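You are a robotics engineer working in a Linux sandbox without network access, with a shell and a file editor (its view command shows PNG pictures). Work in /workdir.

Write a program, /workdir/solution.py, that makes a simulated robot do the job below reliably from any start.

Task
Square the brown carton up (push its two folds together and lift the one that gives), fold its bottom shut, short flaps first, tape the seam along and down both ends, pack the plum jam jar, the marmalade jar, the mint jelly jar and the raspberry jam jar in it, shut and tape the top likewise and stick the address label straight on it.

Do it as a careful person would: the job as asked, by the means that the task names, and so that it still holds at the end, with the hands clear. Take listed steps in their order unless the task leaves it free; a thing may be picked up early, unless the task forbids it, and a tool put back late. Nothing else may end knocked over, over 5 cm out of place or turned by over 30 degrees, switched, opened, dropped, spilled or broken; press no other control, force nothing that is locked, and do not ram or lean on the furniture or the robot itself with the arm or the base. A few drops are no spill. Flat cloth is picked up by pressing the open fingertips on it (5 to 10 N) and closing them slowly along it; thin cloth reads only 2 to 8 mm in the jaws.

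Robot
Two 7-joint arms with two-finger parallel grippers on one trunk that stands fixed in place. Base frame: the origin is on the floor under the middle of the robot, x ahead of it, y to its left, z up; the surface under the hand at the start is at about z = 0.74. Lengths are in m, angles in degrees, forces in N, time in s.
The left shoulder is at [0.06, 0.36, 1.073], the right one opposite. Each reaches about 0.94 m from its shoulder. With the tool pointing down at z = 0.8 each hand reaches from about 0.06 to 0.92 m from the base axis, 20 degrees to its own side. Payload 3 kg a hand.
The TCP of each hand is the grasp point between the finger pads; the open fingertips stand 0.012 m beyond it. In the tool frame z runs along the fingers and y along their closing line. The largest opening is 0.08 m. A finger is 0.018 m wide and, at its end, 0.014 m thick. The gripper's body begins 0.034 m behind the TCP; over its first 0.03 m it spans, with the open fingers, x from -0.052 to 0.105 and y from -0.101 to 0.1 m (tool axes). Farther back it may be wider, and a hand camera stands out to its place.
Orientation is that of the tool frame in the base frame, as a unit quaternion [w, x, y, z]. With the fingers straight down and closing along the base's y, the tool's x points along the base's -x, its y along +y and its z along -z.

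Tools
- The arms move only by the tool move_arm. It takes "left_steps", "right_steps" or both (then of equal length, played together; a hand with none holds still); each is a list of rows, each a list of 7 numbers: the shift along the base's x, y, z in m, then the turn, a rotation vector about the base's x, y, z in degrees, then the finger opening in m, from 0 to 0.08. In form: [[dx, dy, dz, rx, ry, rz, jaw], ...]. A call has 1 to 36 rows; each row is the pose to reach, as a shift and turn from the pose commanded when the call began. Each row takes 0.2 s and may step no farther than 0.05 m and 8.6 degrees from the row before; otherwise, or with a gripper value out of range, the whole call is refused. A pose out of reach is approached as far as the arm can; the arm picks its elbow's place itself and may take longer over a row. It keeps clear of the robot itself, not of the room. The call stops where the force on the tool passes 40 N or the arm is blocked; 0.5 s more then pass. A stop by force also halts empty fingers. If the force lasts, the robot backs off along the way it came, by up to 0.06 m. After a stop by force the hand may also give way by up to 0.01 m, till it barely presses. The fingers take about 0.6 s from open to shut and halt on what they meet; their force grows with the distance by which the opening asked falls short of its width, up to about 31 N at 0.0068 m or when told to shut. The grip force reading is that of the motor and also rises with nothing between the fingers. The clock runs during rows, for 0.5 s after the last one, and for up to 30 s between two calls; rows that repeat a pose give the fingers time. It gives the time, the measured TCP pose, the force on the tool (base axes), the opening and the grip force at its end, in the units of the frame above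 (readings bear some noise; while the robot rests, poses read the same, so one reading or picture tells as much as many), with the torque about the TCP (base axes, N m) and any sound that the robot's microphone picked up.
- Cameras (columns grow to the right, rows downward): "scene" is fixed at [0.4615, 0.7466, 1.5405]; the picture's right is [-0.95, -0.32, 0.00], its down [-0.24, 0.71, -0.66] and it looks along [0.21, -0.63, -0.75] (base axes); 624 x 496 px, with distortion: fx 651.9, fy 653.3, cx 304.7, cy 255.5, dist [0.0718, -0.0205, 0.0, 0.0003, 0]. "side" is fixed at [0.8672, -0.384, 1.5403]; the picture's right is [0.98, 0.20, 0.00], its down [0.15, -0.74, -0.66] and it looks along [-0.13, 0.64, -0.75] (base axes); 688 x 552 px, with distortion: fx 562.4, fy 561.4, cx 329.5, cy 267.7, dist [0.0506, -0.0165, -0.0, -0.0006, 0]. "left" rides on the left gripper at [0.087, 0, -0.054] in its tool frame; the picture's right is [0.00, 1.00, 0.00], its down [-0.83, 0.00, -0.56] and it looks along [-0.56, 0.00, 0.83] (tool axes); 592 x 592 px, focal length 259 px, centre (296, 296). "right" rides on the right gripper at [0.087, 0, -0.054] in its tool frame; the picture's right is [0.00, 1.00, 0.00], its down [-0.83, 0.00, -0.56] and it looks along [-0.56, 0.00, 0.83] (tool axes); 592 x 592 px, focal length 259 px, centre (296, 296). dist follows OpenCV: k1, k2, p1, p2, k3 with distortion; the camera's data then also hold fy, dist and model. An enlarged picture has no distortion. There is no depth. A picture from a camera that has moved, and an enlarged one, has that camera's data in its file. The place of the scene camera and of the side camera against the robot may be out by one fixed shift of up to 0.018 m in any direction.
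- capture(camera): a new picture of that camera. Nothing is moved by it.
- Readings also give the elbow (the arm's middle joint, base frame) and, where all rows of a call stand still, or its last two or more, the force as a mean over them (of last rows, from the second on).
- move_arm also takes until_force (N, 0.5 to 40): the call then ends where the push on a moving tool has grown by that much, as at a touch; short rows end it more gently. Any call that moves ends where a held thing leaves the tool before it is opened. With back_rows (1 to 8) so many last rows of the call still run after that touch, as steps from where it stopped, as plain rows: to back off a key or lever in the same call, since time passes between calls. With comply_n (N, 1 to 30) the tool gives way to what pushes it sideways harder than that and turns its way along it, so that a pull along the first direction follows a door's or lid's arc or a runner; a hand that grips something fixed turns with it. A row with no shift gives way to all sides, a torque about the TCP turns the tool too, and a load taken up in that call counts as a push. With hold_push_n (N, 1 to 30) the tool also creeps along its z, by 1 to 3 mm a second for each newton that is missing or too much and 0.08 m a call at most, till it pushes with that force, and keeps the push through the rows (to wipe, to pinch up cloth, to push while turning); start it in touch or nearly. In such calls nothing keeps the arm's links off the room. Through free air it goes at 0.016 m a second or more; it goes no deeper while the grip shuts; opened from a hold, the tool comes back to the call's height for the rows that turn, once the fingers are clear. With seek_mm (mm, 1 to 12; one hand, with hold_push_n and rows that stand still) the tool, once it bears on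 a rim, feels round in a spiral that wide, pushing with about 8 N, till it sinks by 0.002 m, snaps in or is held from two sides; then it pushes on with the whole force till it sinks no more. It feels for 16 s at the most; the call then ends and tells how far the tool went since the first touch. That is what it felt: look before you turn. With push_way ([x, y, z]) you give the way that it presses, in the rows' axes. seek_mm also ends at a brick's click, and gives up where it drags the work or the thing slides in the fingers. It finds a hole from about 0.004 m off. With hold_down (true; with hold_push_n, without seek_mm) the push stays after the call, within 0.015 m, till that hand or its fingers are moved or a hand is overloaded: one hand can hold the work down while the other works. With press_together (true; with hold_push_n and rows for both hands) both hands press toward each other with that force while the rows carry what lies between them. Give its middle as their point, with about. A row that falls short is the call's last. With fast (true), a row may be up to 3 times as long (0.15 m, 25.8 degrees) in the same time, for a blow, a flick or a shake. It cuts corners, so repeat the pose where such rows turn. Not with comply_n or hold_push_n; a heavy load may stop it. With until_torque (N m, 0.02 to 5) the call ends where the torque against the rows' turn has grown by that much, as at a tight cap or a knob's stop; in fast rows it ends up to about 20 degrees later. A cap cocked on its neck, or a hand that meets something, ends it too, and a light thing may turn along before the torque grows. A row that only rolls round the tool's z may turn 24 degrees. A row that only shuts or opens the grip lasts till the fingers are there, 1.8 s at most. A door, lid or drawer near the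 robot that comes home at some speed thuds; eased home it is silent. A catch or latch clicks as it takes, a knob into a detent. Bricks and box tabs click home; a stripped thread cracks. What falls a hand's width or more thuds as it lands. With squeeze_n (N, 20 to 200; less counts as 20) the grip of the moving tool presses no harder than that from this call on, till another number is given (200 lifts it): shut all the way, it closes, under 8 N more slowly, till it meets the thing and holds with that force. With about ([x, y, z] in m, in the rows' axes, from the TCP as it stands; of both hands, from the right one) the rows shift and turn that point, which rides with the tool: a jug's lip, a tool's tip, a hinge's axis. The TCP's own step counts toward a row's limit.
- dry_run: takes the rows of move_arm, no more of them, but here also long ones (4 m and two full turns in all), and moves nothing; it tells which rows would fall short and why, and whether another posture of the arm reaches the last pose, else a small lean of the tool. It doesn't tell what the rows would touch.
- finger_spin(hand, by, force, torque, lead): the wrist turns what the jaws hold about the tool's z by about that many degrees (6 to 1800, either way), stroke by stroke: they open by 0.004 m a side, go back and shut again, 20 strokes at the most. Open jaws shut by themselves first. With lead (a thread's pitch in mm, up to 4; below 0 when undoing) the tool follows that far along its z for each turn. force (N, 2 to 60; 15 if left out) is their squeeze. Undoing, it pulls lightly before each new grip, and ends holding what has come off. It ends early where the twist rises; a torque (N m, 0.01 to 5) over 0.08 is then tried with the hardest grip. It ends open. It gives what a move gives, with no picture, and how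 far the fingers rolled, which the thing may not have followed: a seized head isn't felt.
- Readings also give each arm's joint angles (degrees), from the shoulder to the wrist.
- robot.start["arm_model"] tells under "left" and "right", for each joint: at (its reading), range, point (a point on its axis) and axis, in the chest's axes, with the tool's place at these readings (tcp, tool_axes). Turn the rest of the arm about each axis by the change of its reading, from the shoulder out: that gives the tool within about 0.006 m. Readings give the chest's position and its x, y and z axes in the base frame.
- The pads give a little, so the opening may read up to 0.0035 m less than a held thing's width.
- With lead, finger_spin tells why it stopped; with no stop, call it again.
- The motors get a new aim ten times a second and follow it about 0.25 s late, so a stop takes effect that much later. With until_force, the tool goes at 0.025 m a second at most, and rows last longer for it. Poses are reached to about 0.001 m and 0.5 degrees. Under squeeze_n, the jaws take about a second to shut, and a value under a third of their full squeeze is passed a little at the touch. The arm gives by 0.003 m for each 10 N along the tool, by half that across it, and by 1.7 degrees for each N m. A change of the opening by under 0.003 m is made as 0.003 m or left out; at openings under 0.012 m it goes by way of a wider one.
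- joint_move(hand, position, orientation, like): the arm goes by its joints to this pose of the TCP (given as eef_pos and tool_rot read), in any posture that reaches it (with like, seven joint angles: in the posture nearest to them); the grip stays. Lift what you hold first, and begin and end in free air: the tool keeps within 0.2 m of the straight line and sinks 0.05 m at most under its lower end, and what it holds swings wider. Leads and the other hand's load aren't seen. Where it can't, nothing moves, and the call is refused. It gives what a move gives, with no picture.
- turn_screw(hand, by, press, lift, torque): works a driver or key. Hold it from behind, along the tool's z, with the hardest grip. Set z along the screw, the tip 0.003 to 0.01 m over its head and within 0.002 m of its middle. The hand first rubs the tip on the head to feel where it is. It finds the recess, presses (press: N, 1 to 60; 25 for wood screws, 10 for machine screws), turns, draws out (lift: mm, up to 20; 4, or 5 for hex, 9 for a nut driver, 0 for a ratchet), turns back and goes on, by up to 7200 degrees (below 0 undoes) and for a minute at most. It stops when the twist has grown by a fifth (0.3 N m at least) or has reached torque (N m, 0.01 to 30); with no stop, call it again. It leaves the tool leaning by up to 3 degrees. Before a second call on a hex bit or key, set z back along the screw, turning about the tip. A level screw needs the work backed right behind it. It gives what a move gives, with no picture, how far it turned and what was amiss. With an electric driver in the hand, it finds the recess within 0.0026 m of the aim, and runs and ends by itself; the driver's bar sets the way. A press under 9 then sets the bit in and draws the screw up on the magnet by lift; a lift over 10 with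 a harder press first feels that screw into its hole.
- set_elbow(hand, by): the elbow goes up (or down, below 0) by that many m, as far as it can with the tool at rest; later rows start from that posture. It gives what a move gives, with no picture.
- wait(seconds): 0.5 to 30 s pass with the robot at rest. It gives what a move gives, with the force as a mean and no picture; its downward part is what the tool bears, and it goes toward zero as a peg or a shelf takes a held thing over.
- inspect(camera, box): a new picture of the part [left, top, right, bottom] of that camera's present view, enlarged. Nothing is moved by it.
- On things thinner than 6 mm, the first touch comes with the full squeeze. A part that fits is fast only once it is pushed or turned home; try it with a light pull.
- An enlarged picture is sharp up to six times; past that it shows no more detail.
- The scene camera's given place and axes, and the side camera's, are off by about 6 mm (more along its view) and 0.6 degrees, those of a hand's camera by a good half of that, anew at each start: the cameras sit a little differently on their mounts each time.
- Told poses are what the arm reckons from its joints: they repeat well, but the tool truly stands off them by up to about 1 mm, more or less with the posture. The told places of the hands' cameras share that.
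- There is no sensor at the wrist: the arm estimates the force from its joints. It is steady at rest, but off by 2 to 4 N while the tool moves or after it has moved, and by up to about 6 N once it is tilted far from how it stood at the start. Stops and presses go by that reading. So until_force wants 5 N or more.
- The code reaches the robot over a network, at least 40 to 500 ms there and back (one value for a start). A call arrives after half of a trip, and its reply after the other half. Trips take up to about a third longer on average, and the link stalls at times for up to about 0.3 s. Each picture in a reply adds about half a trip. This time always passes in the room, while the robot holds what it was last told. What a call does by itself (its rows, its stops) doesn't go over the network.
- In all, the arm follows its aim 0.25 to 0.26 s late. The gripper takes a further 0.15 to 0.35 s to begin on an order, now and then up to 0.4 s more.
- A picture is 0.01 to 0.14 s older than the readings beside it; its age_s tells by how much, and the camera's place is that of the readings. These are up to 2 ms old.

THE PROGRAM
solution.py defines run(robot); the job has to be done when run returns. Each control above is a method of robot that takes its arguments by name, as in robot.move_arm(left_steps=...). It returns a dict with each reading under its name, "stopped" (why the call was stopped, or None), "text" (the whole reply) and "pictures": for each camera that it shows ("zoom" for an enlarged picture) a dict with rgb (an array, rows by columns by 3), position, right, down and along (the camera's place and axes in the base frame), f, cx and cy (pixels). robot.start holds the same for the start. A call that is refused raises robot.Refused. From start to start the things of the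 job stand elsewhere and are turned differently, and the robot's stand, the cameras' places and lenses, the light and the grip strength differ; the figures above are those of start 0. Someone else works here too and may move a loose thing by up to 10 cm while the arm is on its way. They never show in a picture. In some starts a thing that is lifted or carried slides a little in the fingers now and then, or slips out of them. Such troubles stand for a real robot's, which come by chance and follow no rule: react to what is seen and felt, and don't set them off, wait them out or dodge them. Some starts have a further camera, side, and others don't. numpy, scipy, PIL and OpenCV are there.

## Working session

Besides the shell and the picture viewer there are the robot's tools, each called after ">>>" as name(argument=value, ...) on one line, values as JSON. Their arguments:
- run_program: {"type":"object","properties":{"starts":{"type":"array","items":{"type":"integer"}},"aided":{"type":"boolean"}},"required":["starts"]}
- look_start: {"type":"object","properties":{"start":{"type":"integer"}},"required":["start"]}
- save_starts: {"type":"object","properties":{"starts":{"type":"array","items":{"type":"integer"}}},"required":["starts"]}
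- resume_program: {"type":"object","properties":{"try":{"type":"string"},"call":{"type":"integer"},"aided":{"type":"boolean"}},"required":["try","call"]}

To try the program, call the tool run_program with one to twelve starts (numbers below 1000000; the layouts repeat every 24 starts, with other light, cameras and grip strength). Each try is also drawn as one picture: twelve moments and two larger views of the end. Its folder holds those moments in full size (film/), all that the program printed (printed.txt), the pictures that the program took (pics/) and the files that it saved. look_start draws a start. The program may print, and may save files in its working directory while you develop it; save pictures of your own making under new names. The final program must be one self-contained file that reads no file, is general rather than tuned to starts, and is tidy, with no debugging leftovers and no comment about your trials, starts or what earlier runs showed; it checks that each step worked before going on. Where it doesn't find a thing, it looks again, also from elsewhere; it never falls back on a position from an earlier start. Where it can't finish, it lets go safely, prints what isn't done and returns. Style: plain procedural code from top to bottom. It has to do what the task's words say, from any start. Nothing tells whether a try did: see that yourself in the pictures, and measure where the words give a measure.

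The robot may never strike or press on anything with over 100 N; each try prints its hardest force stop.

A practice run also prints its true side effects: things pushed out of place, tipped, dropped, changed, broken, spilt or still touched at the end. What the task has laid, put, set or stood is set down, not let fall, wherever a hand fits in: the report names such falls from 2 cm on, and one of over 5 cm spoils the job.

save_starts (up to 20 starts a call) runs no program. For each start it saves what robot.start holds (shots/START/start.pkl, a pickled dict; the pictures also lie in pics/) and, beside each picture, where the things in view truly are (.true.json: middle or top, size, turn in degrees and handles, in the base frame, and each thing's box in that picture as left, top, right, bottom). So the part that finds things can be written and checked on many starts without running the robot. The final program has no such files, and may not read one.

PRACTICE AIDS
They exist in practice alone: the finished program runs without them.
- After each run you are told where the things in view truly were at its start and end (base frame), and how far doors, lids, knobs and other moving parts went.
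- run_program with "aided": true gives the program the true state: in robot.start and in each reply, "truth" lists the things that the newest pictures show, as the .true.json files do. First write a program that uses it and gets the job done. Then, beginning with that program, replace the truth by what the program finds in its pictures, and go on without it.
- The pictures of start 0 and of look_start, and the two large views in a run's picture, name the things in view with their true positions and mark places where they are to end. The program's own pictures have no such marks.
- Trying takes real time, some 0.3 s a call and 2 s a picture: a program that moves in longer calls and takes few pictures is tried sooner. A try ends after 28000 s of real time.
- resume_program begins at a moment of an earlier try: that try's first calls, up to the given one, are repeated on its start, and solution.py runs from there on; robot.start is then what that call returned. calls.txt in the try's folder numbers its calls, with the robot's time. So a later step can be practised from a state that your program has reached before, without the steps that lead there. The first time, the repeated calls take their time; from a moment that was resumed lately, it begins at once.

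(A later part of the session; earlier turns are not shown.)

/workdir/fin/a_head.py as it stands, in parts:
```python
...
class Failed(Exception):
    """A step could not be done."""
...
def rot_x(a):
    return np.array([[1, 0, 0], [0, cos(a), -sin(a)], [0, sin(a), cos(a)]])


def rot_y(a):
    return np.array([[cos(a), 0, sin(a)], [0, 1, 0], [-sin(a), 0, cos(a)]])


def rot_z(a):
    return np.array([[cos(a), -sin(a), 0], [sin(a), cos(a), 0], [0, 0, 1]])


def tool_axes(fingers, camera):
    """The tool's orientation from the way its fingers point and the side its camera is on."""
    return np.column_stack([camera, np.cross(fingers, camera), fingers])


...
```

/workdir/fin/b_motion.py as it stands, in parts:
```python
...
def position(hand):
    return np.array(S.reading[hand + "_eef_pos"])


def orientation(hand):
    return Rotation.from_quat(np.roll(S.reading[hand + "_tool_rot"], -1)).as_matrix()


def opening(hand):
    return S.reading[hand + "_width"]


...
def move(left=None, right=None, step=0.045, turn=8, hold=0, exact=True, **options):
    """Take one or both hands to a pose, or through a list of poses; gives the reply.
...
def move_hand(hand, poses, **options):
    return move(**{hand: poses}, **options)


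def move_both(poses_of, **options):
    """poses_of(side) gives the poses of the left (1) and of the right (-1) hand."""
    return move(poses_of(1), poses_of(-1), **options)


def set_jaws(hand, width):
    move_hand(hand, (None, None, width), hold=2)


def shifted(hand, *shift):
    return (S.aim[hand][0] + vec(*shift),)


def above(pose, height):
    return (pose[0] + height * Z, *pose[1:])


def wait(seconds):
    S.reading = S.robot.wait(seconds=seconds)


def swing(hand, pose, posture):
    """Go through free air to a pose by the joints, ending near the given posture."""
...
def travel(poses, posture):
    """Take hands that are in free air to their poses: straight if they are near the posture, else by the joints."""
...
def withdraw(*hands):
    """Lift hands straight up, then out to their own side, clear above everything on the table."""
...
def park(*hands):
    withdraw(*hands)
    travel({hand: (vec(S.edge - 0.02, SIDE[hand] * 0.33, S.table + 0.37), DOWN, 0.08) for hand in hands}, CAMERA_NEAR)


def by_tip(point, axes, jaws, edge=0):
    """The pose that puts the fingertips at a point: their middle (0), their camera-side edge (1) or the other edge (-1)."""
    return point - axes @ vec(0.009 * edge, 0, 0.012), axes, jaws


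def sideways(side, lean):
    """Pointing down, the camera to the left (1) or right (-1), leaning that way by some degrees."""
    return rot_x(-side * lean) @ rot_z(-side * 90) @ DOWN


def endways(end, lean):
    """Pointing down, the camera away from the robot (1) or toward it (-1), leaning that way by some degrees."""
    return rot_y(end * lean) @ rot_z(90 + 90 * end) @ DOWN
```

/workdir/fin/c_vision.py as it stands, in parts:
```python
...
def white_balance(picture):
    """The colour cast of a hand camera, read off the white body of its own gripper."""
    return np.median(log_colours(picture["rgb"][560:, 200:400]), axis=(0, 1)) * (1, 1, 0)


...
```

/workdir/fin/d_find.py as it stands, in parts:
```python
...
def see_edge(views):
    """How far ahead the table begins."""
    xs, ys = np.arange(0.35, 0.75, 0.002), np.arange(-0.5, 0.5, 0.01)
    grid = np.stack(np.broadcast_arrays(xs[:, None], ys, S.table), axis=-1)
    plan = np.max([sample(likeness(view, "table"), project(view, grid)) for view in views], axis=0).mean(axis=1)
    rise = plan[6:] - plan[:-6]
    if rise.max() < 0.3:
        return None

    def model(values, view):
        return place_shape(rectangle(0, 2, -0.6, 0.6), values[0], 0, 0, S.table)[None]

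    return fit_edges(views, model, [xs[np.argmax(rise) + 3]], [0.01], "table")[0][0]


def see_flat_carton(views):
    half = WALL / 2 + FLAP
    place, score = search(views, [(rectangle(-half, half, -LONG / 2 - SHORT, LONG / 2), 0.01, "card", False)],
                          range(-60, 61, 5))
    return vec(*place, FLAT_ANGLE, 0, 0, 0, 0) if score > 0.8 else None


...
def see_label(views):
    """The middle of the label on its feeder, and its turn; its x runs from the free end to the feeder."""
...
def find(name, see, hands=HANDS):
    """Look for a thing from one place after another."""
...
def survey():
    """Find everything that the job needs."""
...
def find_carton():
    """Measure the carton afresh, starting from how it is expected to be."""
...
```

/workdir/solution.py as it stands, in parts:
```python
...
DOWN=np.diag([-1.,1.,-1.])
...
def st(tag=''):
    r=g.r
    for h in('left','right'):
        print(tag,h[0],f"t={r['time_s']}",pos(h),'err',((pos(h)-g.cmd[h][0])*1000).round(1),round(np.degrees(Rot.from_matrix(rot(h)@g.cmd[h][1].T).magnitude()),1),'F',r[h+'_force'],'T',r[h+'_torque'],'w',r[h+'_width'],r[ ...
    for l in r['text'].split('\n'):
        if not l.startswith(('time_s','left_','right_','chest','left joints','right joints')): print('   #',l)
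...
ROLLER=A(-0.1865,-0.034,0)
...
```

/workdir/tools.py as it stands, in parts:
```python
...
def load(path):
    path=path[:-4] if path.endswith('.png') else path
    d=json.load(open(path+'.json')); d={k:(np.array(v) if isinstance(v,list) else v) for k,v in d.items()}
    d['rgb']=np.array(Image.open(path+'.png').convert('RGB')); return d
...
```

```bash
cd /workdir; python3 - <<'E'
s=open('/workdir/fin/d_find.py').read()
a=s.index('    if rise.max() < 0.3:'); b=s.index('def see_flat_carton')
s=s[:a]+'    return xs[np.argmax(rise) + 3] if rise.max() > 0.3 else None\n\n\n'+s[b:]
open('/workdir/fin/d_find.py','w').write(s)
E
cat > fin/e_steps.py <<'E'
# ---------------------------------------------------------------- squaring the carton up

def obstacles():
    """The loose things round the carton, as discs: x, y, radius."""
    discs = [(*S.places[name], JAR_RADIUS) for name in JARS if name in S.places]
    x, y, turn = S.places["label"]
    discs.append((x + 0.03 * cos(turn), y + 0.03 * sin(turn), 0.085))
    x, y, turn = S.places["tape gun"]
    discs.append((x, y, ROLL_RADIUS))
    for along in np.linspace(*HANDLE_ENDS, 5):
        discs.append((*(vec(x, y, 0) + rot_z(turn) @ vec(along, GUN_GRIP[1], 0))[:2], 0.02))
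    return np.array(discs)


def free_band():
    """From where to where, right to left, the front of the table is free."""
    x, y, radius = obstacles().T
    half = np.sqrt(np.maximum(radius ** 2 - np.maximum(x - S.edge - 0.21, 0) ** 2, 0))
    left = y > 0.05
    return (np.max((y + half)[~left & (half > 0)], initial=-0.4), np.min((y - half)[left & (half > 0)], initial=0.4))


def slide_path(start, goal):
    """The way for the flat carton that keeps it farthest from the other things."""
    discs = obstacles()

    def clearance(place):
        local = (discs[:, :2] - place[:2]) @ rot_z(place[2])[:2, :2] + (0, SHORT / 2)
        outside = np.maximum(np.abs(local) - (WALL / 2 + FLAP, (LONG + SHORT) / 2), 0)
        return np.min(np.linalg.norm(outside, axis=1) - discs[:, 2])

    shares = [vec(x, y, turn) for x in (0.5, 0) for y in (0.5, 1, 0) for turn in (0.5, 1, 0)]
    paths = [np.vstack([np.linspace(start, via, 7)[1:], np.linspace(via, goal, 7)[1:]])
             for via in (start + share * (goal - start) for share in shares)]
    return max(paths, key=lambda path: min(0.02, *map(clearance, path[1:])))


def slide_carton():
    """Drag the lying carton square to the table's edge, with its bottom flaps sticking out over it."""
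    def on_carton(place, height):
        frame = rot_z(place[2])
        return by_tip(vec(*place[:2], S.table + height) + frame @ vec(-0.01, -0.06, 0), frame @ endways(-1, 12), 0.08, 1)

    right, left = free_band()
    goal = vec(S.edge + 0.081, min(max(left - 0.185, right + 0.27), 0.07), 0)
    for _ in range(6):
        find_carton()
        start = S.carton[:3]
        if np.all(np.abs(start - goal) < (0.007, 0.012, 3)):
            return
        top = 0.012 + SHORT * sin(S.carton[3])
        move(on_carton(start, top + 0.12), (vec(S.edge, -0.33, S.table + 0.36),), exact=False)
        move(on_carton(start, top + 0.01))
        move(on_carton(start, -0.005), step=0.01, until_force=14)
        height = position("left")[2] - on_carton(start, 0)[0][2] - 0.004
        path = slide_path(start, goal)
        move([on_carton(place, height) for place in (start, *path)], step=0.012, turn=4, hold=1)
        S.carton[:4] = (*goal, FLAT_ANGLE)
    raise Failed("the carton cannot be slid to the table's edge")


def feel_table():
    """Find the table's height by touching it beside the carton."""
    x, y = S.carton[:2]
    spot = vec(x - 0.02, y - LONG / 2 - SHORT - 0.02, S.table)
    move(right=[by_tip(spot + height * Z, sideways(-1, 0), 0.04) for height in (0.15, 0.02)])
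    move(right=by_tip(spot - 0.02 * Z, sideways(-1, 0), 0.04), step=0.004, until_force=6)
    if not S.reading["stopped"]:
        raise Failed("the table was not felt")
    S.table = position("right")[2] - 0.012


def open_folds():
    """Push the two folds together, lift the right one along its arc and hold it till the creases have given."""
    x, y, turn, start = S.carton[:4]
    frame = rot_z(turn)

    def at_fold(side, angle, push, shift=0.0):
        origin = vec(x, y + shift, S.table)
        if side > 0:
            lean = np.interp(angle, (40, 55, 75), (-8, 10, 27))
            tip = vec(0, LONG / 2 - push, 0.0005 + 0.018 * max(sin(lean), 0))
            return by_tip(origin + frame @ tip, frame @ sideways(1, lean), 0.04, -1)
        tip = vec(0, -LONG / 2 - SHORT * cos(angle) + push, max(SHORT * sin(angle) - 0.0045, 0.0005))
        return by_tip(origin + frame @ tip, frame @ sideways(-1, 0), 0.04, -1)

    def arc(angles, shift=0.0):
        pushes = np.interp(angles, (6, 12, 20, 30, 60, 75), (0.016, 0.010, 0.005, 0.003, 0.002, 0.0005))
        return lambda side: [at_fold(side, angle, push, shift) for angle, push in zip(angles, pushes)]

    start = start if start > 8 else 0
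    shift = min(0, free_band()[1] - 0.168 - (y + LONG / 2))
    move_both(lambda side: [above(at_fold(side, start, -0.011), height) for height in (0.15, 0.02)])
    move_both(lambda side: at_fold(side, start, -0.011), step=0.007)
    move_both(arc([start]), step=0.003, hold=3)
    move_both(arc(np.linspace(start, 38, 20)[1:]), step=0.004)
    move_both(arc([38], shift), step=0.012)
    move_both(arc(np.arange(40, 77, 2), shift), step=0.005, turn=3)
    wait(8)
    move_both(arc(np.arange(74, 37, -4), shift), step=0.01, turn=4)
    move_both(arc([38]), step=0.012)
    move_both(lambda side: [at_fold(side, 32, -0.004), at_fold(side, 25, -0.015)], step=0.008)
    S.carton[3] = 30


def work_spot():
    """Where the standing carton is best reached by both hands: x, y, turn."""
    return vec(S.edge + 0.11, min(0.04, free_band()[1] - 0.225), -10)


def stand_bottom_up():
    """Pinch the right bottom flap, bend the walls past square till they keep it, and stand the carton on its top flaps."""
    x, y, turn, start = S.carton[:4]
    origin, frame = vec(x, y, S.table), rot_z(turn)

    def pinch(angle, back=0.0, jaws=0.0):
        along, normal = vec(0, -cos(angle), sin(angle)), vec(0, sin(angle), cos(angle))
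        point = vec(-0.094 - back, -LONG / 2, CARD) + 0.065 * along - CARD / 2 * normal
        return origin + frame @ point, frame @ tool_axes(X, along), jaws

    park("left")
    ready = pinch(start, 0.07, 0.022)
    move(right=(vec(S.edge - 0.06, y - 0.25, S.table + 0.26),))
    swing("right", above(ready, 0.17), (72, 48, -25, 138, -127, 77, 79))
    move(right=ready)
    move(right=pinch(start, 0, 0.022), step=0.02)
    set_jaws("right", 0)
    if opening("right") < 0.001:
        move(right=[pinch(start, 0, 0.022), ready, above(ready, 0.17)])
        raise Failed("the bottom flap was missed")
    move(right=[pinch(angle) for angle in np.linspace(start, 134, 22)[1:]])
    wait(16)
    move(right=[pinch(angle) for angle in np.linspace(134, 90, 10)[1:]], hold=1)

    held, axes, _ = pinch(90)
    pivot = origin + frame @ vec(WALL / 2 + FLAP, 0, 0)
    goal = work_spot()
    pivot_goal = vec(*goal[:2], S.table) + rot_z(goal[2]) @ vec(0, (SHORT + CARD) / 2, 0)

    def tipped(angle, overshoot):
        share = np.clip((angle - 10) / 70, 0, 1)
        motion = rot_z(turn + share * (goal[2] - 90 - overshoot - turn)) @ rot_y(angle) @ frame.T
        return pivot + share * (pivot_goal - pivot) + motion @ (held - pivot) + 0.001 * Z, motion @ axes

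    move(right=[tipped(angle, 12) for angle in range(3, 91, 3)], hold=1)
    move(right=tipped(90, 0), step=0.01, turn=3)
    set_jaws("right", 0.03)
    S.attitude, S.carton = "standing", vec(*goal, 88, 0, 0, 0, 0)
    find_carton()


def square_up():
    slide_carton()
    if S.carton[3] < 18:
        open_folds()
        find_carton()
        if S.carton[3] < 18:
            raise Failed("the carton did not open")
    stand_bottom_up()


# ---------------------------------------------------------------- folding the flaps
# The standing carton's flaps are far (1) and near (-1), the short ones, and left (1) and right (-1), the long ones.

def top_frame():
    """The middle of the plane of the upper long flaps' creases, and the carton's axes: x runs along the seam."""
    foot = FLAP if S.other_end == 0 else CARD / 2 + 0.0005
    return vec(*S.carton[:2], S.table + foot + WALL), rot_z(S.carton[2])


def in_carton(point, axes, jaws, edge):
    """by_tip for a point and an orientation that are given in the carton's top frame."""
    origin, frame = top_frame()
    return by_tip(origin + frame @ point, frame @ axes, jaws, edge)


def splay_long():
    """Bend both long flaps outward till they stay out of the way."""
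    def inside(side, angle):
        return in_carton(vec(0, side * (0.0685 + 0.055 * sin(angle)), 0.055 * cos(angle)), sideways(side, 20), 0.06, 1)

    start = min(-17, -S.carton[6:8].max() - 12)
    move_both(lambda side: [above(inside(side, start), 0.08), inside(side, start)])
    move_both(lambda side: [inside(side, angle) for angle in np.linspace(start, 90, 17)[1:]])
    wait(6)
    move_both(lambda side: [inside(side, angle) for angle in np.linspace(90, 30, 8)[1:]])
    S.carton[6:8] = -48
    find_carton()
    if S.carton[6:8].max() > -30:
        raise Failed("the long flaps do not stay open")


def splay_short():
    """Bend both short flaps outward, so that the hand fits in with a jar."""
    def inside(end, angle):
        lean = 35 if end < 0 else np.clip(angle, 0, 60) / 3
        if end < 0 and angle < lean:    # the flap's edge rides on the leaning finger
            angle = lean - np.degrees(np.arcsin(min(1, 0.072 * sin(lean - angle) / 0.055)))
        axes = endways(end, -end * lean)
        return in_carton(vec(end * (0.0985 + 0.055 * sin(angle)), 0, 0.055 * cos(angle) - 0.004), axes, 0.05, 1)

    def both(angles):
        move([inside(-1, angle) for angle in angles], [inside(1, angle) for angle in angles])

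    ready = above(inside(-1, -9), 0.1)
    move(left=(ready[0] + vec(-0.05, 0.2, 0.06), ready[1]))
    swing("right", above(inside(1, -9), 0.12), CAMERA_FAR)
    move(left=[(ready[0] + vec(-0.05, 0.1, 0),), ready])
    both([-9])
    both(np.linspace(-9, 95, 17)[1:])
    wait(6)
    both(np.linspace(95, 35, 8)[1:])
    move(shifted("left", 0, 0, 0.1), shifted("right", 0, 0, 0.1), exact=False)
    withdraw("left")
    S.carton[4:6] = -50
    find_carton()
    if S.carton[4:6].max() > -30:
        raise Failed("the short flaps do not stay open")


def drag_short(end):
    """Fold an upright short flap by pressing on its edge and leading that inward; this does not tip the empty carton."""
    def on_edge(angle):
        if angle <= 90:
            inward, up = 0.072 * sin(angle) - 0.0015 * cos(angle), 0.072 * cos(angle) + CARD * sin(angle)
        else:
            inward, up = 0.058 * sin(angle) + 0.014, 0.058 * cos(angle) + CARD
        return in_carton(vec(end * (LONG / 2 - inward), -0.015, up - 0.0065), sideways(1, 0), 0.0, 0)

    start = S.carton[4 if end > 0 else 5]
    move(above(on_edge(start), 0.09), (vec(S.edge, -0.3, S.table + 0.36),))
    move(above(on_edge(start), 0.02))
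    move(on_edge(start), step=0.01, hold=1)
    move([on_edge(angle) for angle in np.linspace(start, 112, 23)[1:]], hold=1)
    wait(6)
    move([on_edge(angle) for angle in np.linspace(112, 60, 8)[1:]])


def push_short(end):
    """Fold a splayed short flap of the packed carton by pushing it from outside."""
    hand = "right" if end > 0 else "left"

    def outside(angle, gap=0.0):
        lean = np.interp(angle, (-70, -30, 60, 102), (18, 12, 12, 14) if end > 0 else (0, 0, 12, 14))
        axes = endways(end, lean)
        along, normal = vec(-end * sin(angle), 0, cos(angle)), vec(end * cos(angle), 0, sin(angle))
        crease = vec(end * (LONG / 2 + gap), 0, -0.004) + CARD * normal
        tip = crease + 0.057 * along if angle > lean else crease + 0.072 * along + 0.015 * axes[:, 2]
        return in_carton(tip, axes, 0.04, -1)

    start = min(S.carton[4 if end > 0 else 5] - 8, 40)
    park(*(other for other in HANDS if other != hand))
    travel({hand: above(outside(start, 0.012), 0.14)}, CAMERA_FAR if end > 0 else (-15, 0, 0, 130, 0, 55, -15))
    move_hand(hand, outside(start, 0.012))
    move_hand(hand, [outside(angle) for angle in np.linspace(start, 102, 32)])
    wait(8)
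    move_hand(hand, [outside(angle) for angle in np.linspace(102, 50, 8)[1:]])


def fold_short():
    """Fold both short flaps so far in that the long ones close over them."""
    for end, index in ((1, 4), (-1, 5)):
        if S.carton[index] < 35:
            (drag_short if S.other_end == 0 else push_short)(end)
            S.carton[index] = 62
            find_carton()
            if S.carton[index] < 35:
                raise Failed("a short flap does not stay in")


def on_long(side, angle, radius=0.05, gap=0.0):
    """The fingertips on the outside of a long flap that is folded in by an angle."""
    axes = sideways(side, 38)
    along, normal = vec(0, -side * sin(angle), cos(angle)), vec(0, side * cos(angle), sin(angle))
    crease = vec(0, side * SHORT / 2, 0) + (CARD + gap) * normal
    tip = crease + radius * along if angle > -38 else crease + 0.072 * along + (0.072 - radius) * axes[:, 2]
    return in_carton(tip + 0.018 * max(0, -axes[:, 0] @ normal) * normal, axes, 0.06, -1)


def fold_long():
    """Hold the short flaps down, fold the long flaps over them and press them till they stay well in."""
    def approach(side):
        start = min(S.carton[6 if side > 0 else 7] - 7, 45)
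        ready = on_long(side, start, gap=0.012)
        return start, [(ready[0] + vec(0, side * 0.03, 0.1), *ready[1:]), ready]

    holding = in_carton(vec(0, 0.028, -0.005), sideways(1, 10), 0.08, 0)
    start, way_in = approach(-1)
    move([above(holding, 0.12), above(holding, 0.06)], way_in[0])
    move(holding, step=0.015, hold=2)
    move(right=way_in[1])
    move(right=[on_long(-1, angle) for angle in np.arange(start + 5, 61, 5)], hold=1)
    move(shifted("left", 0, 0.03, 0.11))
    move(right=[on_long(-1, angle) for angle in range(65, 91, 5)] + [on_long(-1, 90, gap=-0.006)], hold=1)
    start, way_in = approach(1)
    move(way_in)
    move([on_long(1, angle) for angle in np.arange(start + 5, 91, 5)] + [on_long(1, 90, gap=-0.004)], hold=1)
    wait(8)
    move_both(lambda side: [on_long(side, angle) for angle in range(85, 39, -5)])
    S.carton[4:8] = 75, 75, 52, 52
    find_carton()
    if S.carton[6:8].min() < 35:
        raise Failed("the long flaps do not stay in")


def shut_flaps():
    if S.carton[4:6].min() < 35 and S.carton[6:8].max() > -30:
        splay_long()
    fold_short()
    fold_long()


# ---------------------------------------------------------------- taping

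def gun_grip(height=0.0, jaws=0.06):
    x, y, turn = S.places["tape gun"]
    return vec(x, y, S.table + height) + rot_z(turn) @ vec(*GUN_GRIP), rot_z(turn) @ DOWN, jaws


def pick_gun():
    """Take the tape gun by its handle, after a look from close above."""
    for _ in range(5):
        over, axes, jaws = gun_grip(0.15)
        travel({"right": (over, axes @ rot_y(-10), jaws)}, CAMERA_NEAR)
        place, before = see_gun([look("right")]), S.places["tape gun"]
        S.places["tape gun"] = find("tape gun", see_gun, ["right"]) if place is None else place
        if place is None or np.linalg.norm(place[:2] - before[:2]) > 0.02:
            continue
        move(right=[gun_grip(0.08), gun_grip()])
        set_jaws("right", 0)
        if 0.018 < opening("right") < 0.026:
            S.holding = "tape gun"
            move(right=gun_grip(0.03, 0), step=0.01)
            move(right=gun_grip(0.25, 0))
            return
        move(right=[gun_grip(), gun_grip(), gun_grip(), gun_grip(0.15)])
    raise Failed("the tape gun cannot be gripped")


def put_gun_back():
    move(right=[(vec(S.edge + 0.01, -0.22, S.table + 0.41),), gun_grip(0.2, 0), gun_grip(0.02, 0)])
    move(right=gun_grip(0, 0), step=0.01, hold=1)
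    set_jaws("right", 0.06)
    S.holding = None
    move(right=gun_grip(0.2))


def roller_at(x, z, pitch=0):
    """The gun on its side, its roller at a place over the seam."""
    origin, frame = top_frame()
    axes = frame @ rot_y(pitch) @ tool_axes(Y, Z)
    return origin + frame @ vec(x, 0, z) - axes @ vec(*ROLLER), axes, 0.0


def roll(path, **options):
    return move(right=[roller_at(*point) for point in path], **options)


def lay_tape():
    """Roll the tape up the far end, along the seam and down the near end, and cut it, while the left hand holds the flaps."""
    def straddle(height, jaws):
        return in_carton(vec(-0.055, 0, height), endways(-1, 35), jaws, 1)

    ready = straddle(0.13, 0.05)
    park("right")
    swing("left", (ready[0] + 0.03 * Y, ready[1]), (20, 10, -40, 130, 60, 30, -80))
    move(straddle(0.09, 0.05))
    move([straddle(0.045, 0.05), straddle(0.02, 0.035), straddle(-0.005, 0.03)], step=0.012, hold=2)
    pick_gun()

    low = -0.055 if S.other_end == 0 else -0.042
    move(right=[(vec(S.edge + 0.06, -0.22, S.table + 0.41), roller_at(0, 0)[1]), roller_at(0.135, 0.08)])
    roll([(0.135, low)], step=0.03)
    roll([(0.107, low)], step=0.008, hold=1)
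    roll([(0.107, 0.0)], step=0.008)
    roll([(0.107, 0.014), (0.098, 0.014), (0.088, 0.0075)], step=0.005)
    roll([(0.0, 0.0075)], step=0.01)

    move([shifted("left", -0.01, 0, 0.06), shifted("left", -0.01, 0.12, 0.06), on_long(1, 90, 0.03, 0.04)])
    move(on_long(1, 90, 0.03, -0.007), step=0.01, hold=1)

    roll([(-0.098, 0.0075)], step=0.01)
    roll([(-0.108, 0.009, -15), (-0.118, 0.007, -55)], step=0.01, turn=6)
    roll([(-0.116, -0.003, -55), (-0.107, -0.006, -55)], step=0.005)
    roll([(-0.107, -0.06, -55)], step=0.008)
    for pitch in range(-46, -29, 3):
        if "snap" in roll([(-0.107, -0.06, pitch)], hold=1)["text"]:
            break
    roll([(-0.135, -0.06, pitch)], step=0.01)
    roll([(-0.15, -0.04, pitch), (-0.16, 0.05, -30)], step=0.02)
    move([shifted("left", 0, 0, 0.03), shifted("left", 0, 0.15, 0.2)])
    put_gun_back()


def tape_seam():
    lay_tape()
    S.carton[4:8] = 90
    find_carton()
    if S.carton[6:8].min() < 80:
        raise Failed("the tape does not hold the flaps")


# ---------------------------------------------------------------- turning the carton over

def tip_on_end():
    """Take the carton between both hands and tip it away from the robot, onto its far end."""
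    middle, frame = top_frame()
    middle, goal = middle - WALL / 2 * Z, work_spot()

    def beside(side, centre, tip, gap):
        tipped = frame @ rot_y(tip)
        return by_tip(centre + tipped @ vec(-0.035, side * (SHORT / 2 + CARD + gap), 0.016),
                      tipped @ rot_y(-45) @ rot_x(-side * 78) @ rot_z(side * 90) @ DOWN, 0.04, 1)

    def centre_at(tip):
        x, y = middle[:2] + (goal[:2] - middle[:2]) * tip / 90
        return vec(x, y, S.table + (LONG / 2 + CARD) * sin(tip) + (WALL / 2 + FLAP) * cos(tip) + 0.004)

    for hand, posture in zip(HANDS, ((5, 30, 0, 112, 90, 80, 0), (10, 30, 5, 120, 115, 65, -5))):
        swing(hand, beside(SIDE[hand], middle + 0.13 * Z, 30, 0.05), posture)
    move_both(lambda side: beside(side, middle, 0, 0.02))
    move_both(lambda side: beside(side, middle, 0, -0.005), step=0.01, hold=2)
    move_both(lambda side: [beside(side, centre_at(tip), tip, -0.005) for tip in range(0, 91, 5)]
              + [beside(side, centre_at(90) - 0.005 * Z, 90, -0.005)], hold=1)
    move_both(lambda side: [beside(side, centre_at(90), 90, 0.02),
                            beside(side, centre_at(90) + vec(-0.03, 0, 0.15), 40, 0.04)])
    S.attitude, S.other_end, S.carton = "on end", 90, vec(*goal[:2], S.carton[2], 90, 0, 0, 0, 0)
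    find_carton()


def stand_upright():
    """Pinch the right top flap and tip the carton on, onto its taped bottom."""
    middle, frame, goal = vec(*S.carton[:2], S.table + LONG / 2 + CARD), rot_z(S.carton[2]), work_spot() - (0.01, 0, 0)

    def pinch(tip, back=0.0, jaws=0.0):
        tipped = rot_z(S.carton[2] + (goal[2] - S.carton[2]) * tip / 90) @ rot_y(tip)
        x, y = middle[:2] + (goal[:2] - middle[:2]) * tip / 90
        centre = vec(x, y, S.table + (LONG / 2 + CARD) * cos(tip) + (WALL + CARD) / 2 * sin(tip))
        fold = S.carton[7]
        point = vec(-WALL / 2 - 0.059 * cos(fold) - back, -(SHORT + CARD) / 2 + 0.059 * sin(fold), 0)
        return centre + tipped @ point, tipped @ tool_axes(X, Z), jaws

    park("left")
    swing("right", above(pinch(0, 0.07), 0.2), (68, 36, -11, 131, -112, 79, -10))
    move(right=[above(pinch(0, 0.07, 0.03), 0.03), pinch(0, 0.04, 0.03), pinch(0, 0, 0.03)])
    set_jaws("right", 0)
    if opening("right") < 0.001:
        move(right=[pinch(0, 0, 0.03), pinch(0, 0.07, 0.03)])
        raise Failed("the top flap was missed")
    move(right=[pinch(tip) for tip in range(0, 91, 5)], hold=1)
    set_jaws("right", 0.03)
    S.attitude, S.carton[:3] = "standing", goal
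    find_carton()


def turn_over():
    if S.other_end == 0:
        tip_on_end()
    if S.attitude == "on end":
        stand_upright()


# ---------------------------------------------------------------- packing

def open_top():
    if S.carton[6:8].max() > -30:
        splay_long()
    if S.carton[4:6].max() > -30:
        splay_short()


def grip_turn(name, wanted):
    """The hand's turn, near the wanted one, at which the open fingers keep clear of the other jars."""
    others = [S.places[other] for other in JARS if other != name and other in S.places]

    def merit(turn):
        fingers = [S.places[name] + side * 0.042 * vec(-sin(turn), cos(turn)) for side in (1, -1)]
        clearance = min([np.linalg.norm(finger - other) for finger in fingers for other in others], default=1)
        return min(clearance, 0.055) - 1e-5 * abs(turn - wanted)

    return max(range(-100, 61, 10), key=merit)


def pick_jar(name, wanted_turn):
    """Take a jar by its lid, after a look from close above."""
    for _ in range(5):
        axes = rot_z(grip_turn(name, wanted_turn)) @ DOWN
        before = S.places[name]
        move((vec(*before, S.table + JAR_HEIGHT + 0.17), axes, 0.07))
        move((vec(*before, S.table + JAR_HEIGHT + 0.06),), hold=1)
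        place = see_jar([look("left")], name)
        S.places[name] = find(name, lambda views: see_jar(views, name), ["left"]) if place is None else place
        if place is None or np.linalg.norm(place - before) > 0.015:
            continue
        lid = vec(*place, S.table + JAR_HEIGHT - 0.002)
        move([(lid + 0.03 * Z,), (lid,)], step=0.03)
        set_jaws("left", 0)
        if abs(opening("left") - 2 * JAR_RADIUS) < 0.006:
            S.holding = name
            move((lid + 0.02 * Z,), step=0.01)
            move((lid + 0.18 * Z,))
            return
        set_jaws("left", 0.07)
        move((lid + 0.1 * Z,))
    raise Failed(f"the {name} cannot be gripped")


def pack_jar(name, end, side):
    """Set a jar into one quarter of the carton; the hand leans toward the middle to stay clear of the short flap."""
    park("right")
    pick_jar(name, S.carton[2] + side * 90)
    frame, lean = rot_z(S.carton[2]), rot_y(-end * 12)
    floor = vec(*S.carton[:2], S.table + 0.0075)
    foot = floor + frame @ vec(end * (0.046 - JAR_RADIUS), side * 0.031, 0)
    down = foot + frame @ lean @ vec(end * JAR_RADIUS, 0, JAR_HEIGHT - 0.002)
    move([(down + 0.17 * Z, frame @ lean @ rot_z(side * 90) @ DOWN), (down + 0.025 * Z,)])
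    move((down,), step=0.01, hold=1, until_force=8)
    move((S.aim["left"][0] + frame @ vec(end * 0.005, 0, 0), None, 0.07), hold=2)
    S.holding = None
    del S.places[name]
    move((down + 0.19 * Z,))
    move((floor + frame @ vec(0.07, 0, 0.29), frame @ endways(-1, -15)), hold=1)
    place = see_jar([look("left")], name, 0.0075, floor)
    if place is None or np.any(np.abs((place - floor[:2]) @ frame[:2, :2]) > (LONG / 2, SHORT / 2)):
        raise Failed(f"the {name} does not stand in the carton")


def pack():
    open_top()
    for name, end, side in zip(JARS, (1, -1, 1, -1), (-1, -1, 1, 1)):
        if name in S.places:
            pack_jar(name, end, side)
            find_carton()


# ---------------------------------------------------------------- labelling

def at_label(origin, frame, x, z, jaws=None):
    """The left fingertips in a label's plane of symmetry, pointing forward and down, one finger under the other."""
    return by_tip(origin + frame @ vec(x, 0, z), frame @ rot_y(50) @ tool_axes(X, Y), jaws)


def pick_label():
    """Pinch the label's free end and peel it off the feeder, after a look from close above."""
    for _ in range(4):
        x, y, turn = before = S.places["label"]
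        origin = vec(x, y, S.table + FEEDER_HEIGHT)
        travel({"left": (origin + vec(-0.04, 0, 0.13), endways(-1, 10), 0.04)}, CAMERA_NEAR)
        place = see_label([look("left")])
        S.places["label"] = find("label", see_label, ["left"]) if place is None else place
        if place is None or np.linalg.norm(place[:2] - before[:2]) > 0.03:
            continue
        origin, frame = vec(*place[:2], origin[2]), rot_z(place[2])
        swing("left", at_label(origin, frame, -0.08, 0.13), (0, 35, 0, 110, 0, -10, -90))
        move([at_label(origin, frame, -0.06, 0.03, 0.04), at_label(origin, frame, -0.035, 0.001)], step=0.02, hold=1)
        move(at_label(origin, frame, -0.035, 0.001, 0.03), hold=1)
        move(at_label(origin, frame, -0.030, 0.013, 0.018), step=0.005, hold=1)
        move(at_label(origin, frame, -0.029, 0.015, 0.0), hold=3)
        move([at_label(origin, frame, -0.04, 0.04), at_label(origin, frame, -0.08, 0.17)], step=0.015)
        S.holding = "label"
        return
    raise Failed("the label cannot be gripped")


def stick_label():
    """Lay the label on the left flap, along the seam, from its far end on, and press it down."""
    park("right")
    pick_label()
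    origin, frame = top_frame()
    origin = origin + frame @ vec(0, 0.034, 0.001)

    def laying(angle):
        hinge = 2 * LABEL_LENGTH / 3
        return at_label(origin, frame, LABEL_LENGTH / 2 - hinge * cos(angle) - 0.018 * cos(50),
                        hinge * sin(angle) + 0.018 * sin(50))

    def pressing(x, height, lean):
        return by_tip(origin + frame @ vec(x, 0, height), frame @ endways(1, lean), 0.0, 1)

    move(above(laying(58), 0.06))
    move(laying(58), step=0.01, hold=1)
    move([laying(angle) for angle in range(54, -3, -4)], hold=1)
    swing("right", (pressing(0.09, 0.17, 20)[0] - 0.1 * Y, pressing(0, 0, 20)[1]), CAMERA_FAR)
    move(right=[pressing(0.06, 0.06, 35), pressing(0.04, 0.01, 35)])
    move(right=pressing(0.04, -0.004, 35), step=0.005, hold=1)
    set_jaws("left", 0.02)
    move([at_label(origin, frame, -0.05, 0.018), at_label(origin, frame, -0.09, 0.03)], step=0.005)
    S.holding = None
    move(at_label(origin, frame, -0.13, 0.12))
    park("left")
    move(right=pressing(0.04, 0.02, 35), step=0.01)
    for x in (0.033, 0.0, -0.025, -0.04):
        move(right=pressing(x + 0.009, 0.03, 0))
        move(right=pressing(x + 0.009, -0.0035, 0), step=0.008, hold=2)
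        move(right=shifted("right", 0, 0, 0.035), step=0.015)
    views = find_carton()
    origin, frame = top_frame()
    place = fit_label(views, (*(origin + frame @ vec(0, 0.034, 0))[:2], S.carton[2]), origin[2] + 0.002)
    if place is None or abs(place[2] - S.carton[2]) > 8:
        raise Failed("the label does not lie straight on the carton")


E
cat > fin/f_run.py <<'E'
# ---------------------------------------------------------------- the job

def prepare():
    survey()
    slide_carton()
    feel_table()
    calibrate()


def let_go():
    """Put down whatever is held and take the hands away."""
    if S.holding == "tape gun":
        withdraw("left")
        put_gun_back()
    S.holding = None
    withdraw(*HANDS)


STEPS = (
    ("finding the things", prepare),
    ("squaring the carton up", square_up),
    ("folding the bottom shut", shut_flaps),
    ("taping the bottom", tape_seam),
    ("turning the carton over", turn_over),
    ("packing the jars", pack),
    ("folding the top shut", shut_flaps),
    ("taping the top", tape_seam),
    ("sticking the label on", stick_label),
)


def begin(robot):
    S.robot, S.reading, S.holding = robot, robot.start, None
    S.aim = {hand: (position(hand), orientation(hand), min(opening(hand), 0.08)) for hand in HANDS}
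    S.tint = {hand: white_balance(robot.start["pictures"][hand]) for hand in HANDS}
    S.mount = {hand: np.zeros(6) for hand in HANDS}
    S.table, S.edge = 0.74, 0.54    # first guesses; both are measured
    S.attitude, S.other_end = "lying", 0


def work(steps):
    for number, (name, step) in enumerate(steps):
        try:
            step()
        except Failed as failure:
            print(f"Stopped while {name}: {failure}. Not done:", ", ".join(left for left, _ in steps[number:]))
            let_go()
            return
    park(*HANDS)


def run(robot):
    begin(robot)
    work(STEPS)
E
cat > dev.py <<'E'


# ======== development layer
import pickle, sys, copy
np.set_printoptions(precision=3, suppress=True, linewidth=160)
D = SimpleNamespace(truth={}, last={}, n=0, views=[], log=open("log.txt", "w"), fits=[], states={}, pics=0)
def L(*a, loud=False):
    s = f"[{D.n} {S.reading['time_s']:.0f}s] " + " ".join(map(str, a)); D.log.write(s + "\n"); D.log.flush()
    if loud or LOUD: print(s)
class Spy:
    def __init__(s, r): s.r = r; s.Refused = r.Refused; s.start = r.start
    def __getattr__(s, n):
        def f(**k):
            try: r = getattr(s.r, n)(**k)
            except s.r.Refused as e: D.n += 1; L("REFUSED", n, str(e)[:150], loud=True); raise
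            D.n += 1
            if r.get("truth"):
                for t in r["truth"]:
                    o = D.truth.get(t["name"])
                    if o and "centre" in t and "centre" in o and ("jar" in t["name"] or "gun" in t["name"] or t["name"] in("brown carton","address label")) and np.linalg.norm(np.subtract(t["centre"], o["centre"])) > 0.015: L("   moved", t["name"], o["centre"], o.get("yaw"), "->", t["centre"], t.get("yaw"), t.get("tilt"))
                    D.truth[t["name"]] = t
                D.last.update({t["name"]: t for t in r["truth"]})
            if n in ("move_arm", "joint_move"):
                D.last = {}
                fr = sys._getframe(1)
                while fr.f_code.co_name in ("move", "move_hand", "move_both", "set_jaws", "swing", "travel", "roll", "both", "withdraw", "park"): fr = fr.f_back
                extra = [l[:170] for l in r["text"].split("\n") if not l.startswith(("time_s", "left_", "right_", "chest", "left joints", "right joints"))]
                hs = [h for h in HANDS if h + "_steps" in k or k.get("hand") == h]
                L(f"{fr.f_code.co_name}:{fr.f_lineno}", *[f"{h[0]}{np.array(r[h+'_eef_pos'])} F{np.round(r[h+'_force']).astype(int)} w{r[h+'_width']:.4f}" + (f" q{np.round(r[h+'_joint angles']).astype(int)}" if n == "joint_move" else "") for h in hs], *extra)
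                for l in extra:
                    if "out of reach" in l or ("stopped" in l and "as was asked" not in l): print(f"[{D.n}] {fr.f_code.co_name}:{fr.f_lineno}", l.replace(", approached as far as the arm can", "")[:140])
            return r
        return f
_look, _fit_carton, _calibrate, _feel, _see_gun, _see_jar, _see_label, _fit_label = look, fit_carton, calibrate, feel_table, see_gun, see_jar, see_label, fit_label
def true_carton():
    t = D.last.get("brown carton"); s = ""
    if t:
        c = np.array(t["centre"]); s = f"T{c} y{t['yaw']} t{t['tilt']} "
        i = D.last.get("brown carton inside")
        if i: s += f"in{i['top']} "
    return s + " ".join("".join(w[0] for w in n.split()[2:]) + f"={t['now']:.0f}" for n, t in sorted(D.last.items()) if "now" in t and "carton" in n)
def fit_carton(views, guess):
    v, q = _fit_carton(views, guess)
    D.fits.append(dict(n=D.n, attitude=S.attitude, other=S.other_end, guess=np.array(guess), fit=v.copy(), q=q, truth=dict(D.last), pics=[w.pic for w in views], hands=[w.hand for w in views], mount=dict(S.mount), table=S.table))
    L("FIT", S.attitude, v[:2], v[2:].round(0), round(q, 2), true_carton()); return v, q
def look(hand):
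    v = _look(hand); D.pics += 1; v.pic = D.n; return v
def calibrate(): _calibrate(); L("CAL", S.mount, S.table, S.edge)
def see_gun(v):
    p = _see_gun(v); t = D.truth.get("red tape gun")
    L("GUN", p, t and p is not None and ((rot_z(-t["yaw"]) @ (vec(*p[:2], 0) - t["centre"]))[:2] * 1000).round(1), t and t["yaw"]); return p
def see_jar(v, n, *a):
    p = _see_jar(v, n, *a); t = D.truth.get(n); L("JAR", n, p, t and (t["centre"], t["tilt"])); return p
def fit_label(*a):
    p = _fit_label(*a); t = D.truth.get("address label"); L("LABEL", p, t and (t["centre"], t["yaw"] + 90, t["tilt"])); return p
def snapshot(name):
    D.states[D.n] = (name, copy.deepcopy({k: v for k, v in vars(S).items() if k not in ("robot", "reading")}))
def run(robot):
    spy = Spy(robot); steps = STEPS
    if RESUME:
        D.n, k, state = RESUME[0], RESUME[1], pickle.loads(bytes.fromhex(RESUME[2]))
        vars(S).update(state); S.robot = spy; S.reading = robot.start if "left_eef_pos" in robot.start else robot.wait(seconds=0.5); steps = STEPS[k:]
    else: begin(spy)
    def wrap(name, f):
        def g():
            snapshot([n for n, _ in STEPS].index(name)); L("=====", name); f()
        return name, g
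    steps = [wrap(*s) for s in steps if [n for n, _ in STEPS].index(s[0]) < UPTO]
    try: work(steps)
    finally:
        pickle.dump((D.fits, D.states, S.tint), open("dev.pkl", "wb")); L("END", loud=True)
E
cat > build.py <<'E'
"""build.py [final] [upto=N] [resume=RUN:CALL] [loud]"""
import sys,glob,pickle,py_compile
a=dict((x.split('=')+[1])[:2] for x in sys.argv[1:])
src=''.join(open(f).read() for f in sorted(glob.glob('/workdir/fin/*.py')))
if 'final' not in a:
    res=None
    if 'resume' in a:
        r,n=a['resume'].split(':'); st=pickle.load(open(f'/workdir/runs/{r}/dev.pkl','rb'))[1]
        k,s=st[int(n)]; res=(int(n),k,pickle.dumps(s).hex())
    src+=open('/workdir/dev.py').read()+f"\nLOUD={'loud' in a}\nUPTO={a.get('upto',99)}\nRESUME={res!r}\n"
    if 'extra' in a: src+=open(a['extra']).read()
open('/workdir/solution.py','w').write(src); py_compile.compile('/workdir/solution.py',doraise=True); print('built',src.count('\n'))
E
python3 build.py; python3 -m pyflakes solution.py 2>&1 | head
```

```text
built 1375
python3.13: No module named pyflakes
```

>>> run_program(starts=[17], aided=true)

```text
start 17: the program ran to its end; ended at 106 s after 61 calls; force stops 1, the hardest at 43 N; side effects: none; picture: runs/051_start17/film.png
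truly, at the start (base frame, m): brown carton middle [0.74, 0.12, 0.742], turned -90.0 degrees; plum jam jar middle [0.615, 0.32, 0.773], turned -100.0 degrees; brown carton inside top [0.698, 0.12, 0.813], turned -90.0 degrees; marmalade jar middle [0.615, 0.405, 0.773], turned -88.0 degrees; mint jelly jar middle [0.7, 0.32, 0.773], turned -76.0 degrees; raspberry jam jar middle [0.7, 0.405, 0.773], turned -64.0 degrees; address label middle [0.808, 0.37, 0.815], turned -90.0 degrees; brown carton back bottom flap middle [0.656, -0.02, 0.751], turned to 0.0 degrees (shut 90.0, open 0.0); brown carton right bottom flap middle [0.66, -0.05, 0.744], turned to -0.0 degrees (shut 90.0, open 0.0); brown carton back wall middle [0.74, -0.02, 0.751], turned to 178.0 degrees (shut 90.0, open 0.0); brown carton front bottom flap middle [0.656, 0.12, 0.742], turned to 0.0 degrees (shut 90.0, open 0.0); brown carton back top flap middle [0.824, -0.02, 0.751], turned to 0.0 degrees (shut 90.0, open 0.0); brown carton left bottom flap middle [0.66, 0.15, 0.748], turned to 0.0 degrees (shut 90.0, open 0.0); brown carton left wall middle [0.74, 0.15, 0.748], turned to 2.0 degrees (shut 90.0, open 0.0); brown carton front top flap middle [0.824, 0.12, 0.742], turned to 0.0 degrees (shut 90.0, open 0.0); brown carton left top flap middle [0.82, 0.15, 0.748], turned to 0.0 degrees (shut 90.0, open 0.0)
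truly, at the end (base frame, m): brown carton middle [0.629, 0.046, 0.742], turned -93.0 degrees; plum jam jar middle [0.615, 0.32, 0.773], turned -100.0 degrees; brown carton inside top [0.587, 0.048, 0.813], turned -93.0 degrees; marmalade jar middle [0.615, 0.405, 0.773], turned -88.0 degrees; mint jelly jar middle [0.7, 0.32, 0.773], turned -76.0 degrees; raspberry jam jar middle [0.7, 0.405, 0.773], turned -64.0 degrees; address label middle [0.808, 0.37, 0.815], turned -90.0 degrees; brown carton right wall middle [0.621, -0.124, 0.744], turned to 2.0 degrees (shut 90.0, open 0.0); brown carton back wall middle [0.623, -0.093, 0.751], turned to 178.0 degrees (shut 90.0, open 0.0); brown carton left wall middle [0.631, 0.076, 0.748], turned to 2.0 degrees (shut 90.0, open 0.0); brown carton right bottom flap middle [0.542, -0.12, 0.744], turned to 0.0 degrees (shut 90.0, open 0.0); brown carton right top flap middle [0.701, -0.127, 0.744], turned to 0.2 degrees (shut 90.0, open 0.0); red tape gun middle [0.744, -0.286, 0.769], turned 10.0 degrees; brown carton back bottom flap middle [0.539, -0.089, 0.751], turned to -0.7 degrees (shut 90.0, open 0.0); brown carton back top flap middle [0.707, -0.097, 0.751], turned to -0.6 degrees (shut 90.0, open 0.0); brown carton left bottom flap middle [0.551, 0.08, 0.748], turned to -0.6 degrees (shut 90.0, open 0.0)
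truly, parts that move: brown carton back bottom flap turns from 90 (shut) to 0 (open) degrees: 0 at the start, -0.7 to 0 on the way, -0.7 at the end; brown carton right bottom flap turns from 90 (shut) to 0 (open) degrees: -0 at the start, -0 to -0 on the way, 0 at the end; brown carton back wall turns from 90 (shut) to 0 (open) degrees: 178 at the start, 178 to 178 on the way, 178 at the end; brown carton front bottom flap turns from 90 (shut) to 0 (open) degrees: 0 at the start, 0 to 0 on the way, 0 at the end; brown carton back top flap turns from 90 (shut) to 0 (open) degrees: 0 at the start, -0.6 to 0 on the way, -0.6 at the end; brown carton left bottom flap turns from 90 (shut) to 0 (open) degrees: 0 at the start, -0.6 to 0 on the way, -0.6 at the end; brown carton left wall turns from 90 (shut) to 0 (open) degrees: 2 at the start, 2 to 2 on the way, 2 at the end; brown carton front top flap turns from 90 (shut) to 0 (open) degrees: 0 at the start, 0 to 0 on the way, 0 at the end
[60] open_folds:742 stopped in row 7 (right hand): the force on the tool passed its limit at 43 N (the readings are from after the stop); the commanded pose is 
Stopped while squaring the carton up: stopped in row 7 (right hand): the force on the tool passed its limit at 43 N (the readings are from after the stop); the commanded pose is now the measured one. Not done: squaring the carton up, folding the bottom shut, taping the bottom, turning the carton over, packing the jars, folding the top shut, taping the top, sticking the label on
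[61 106s] END
```

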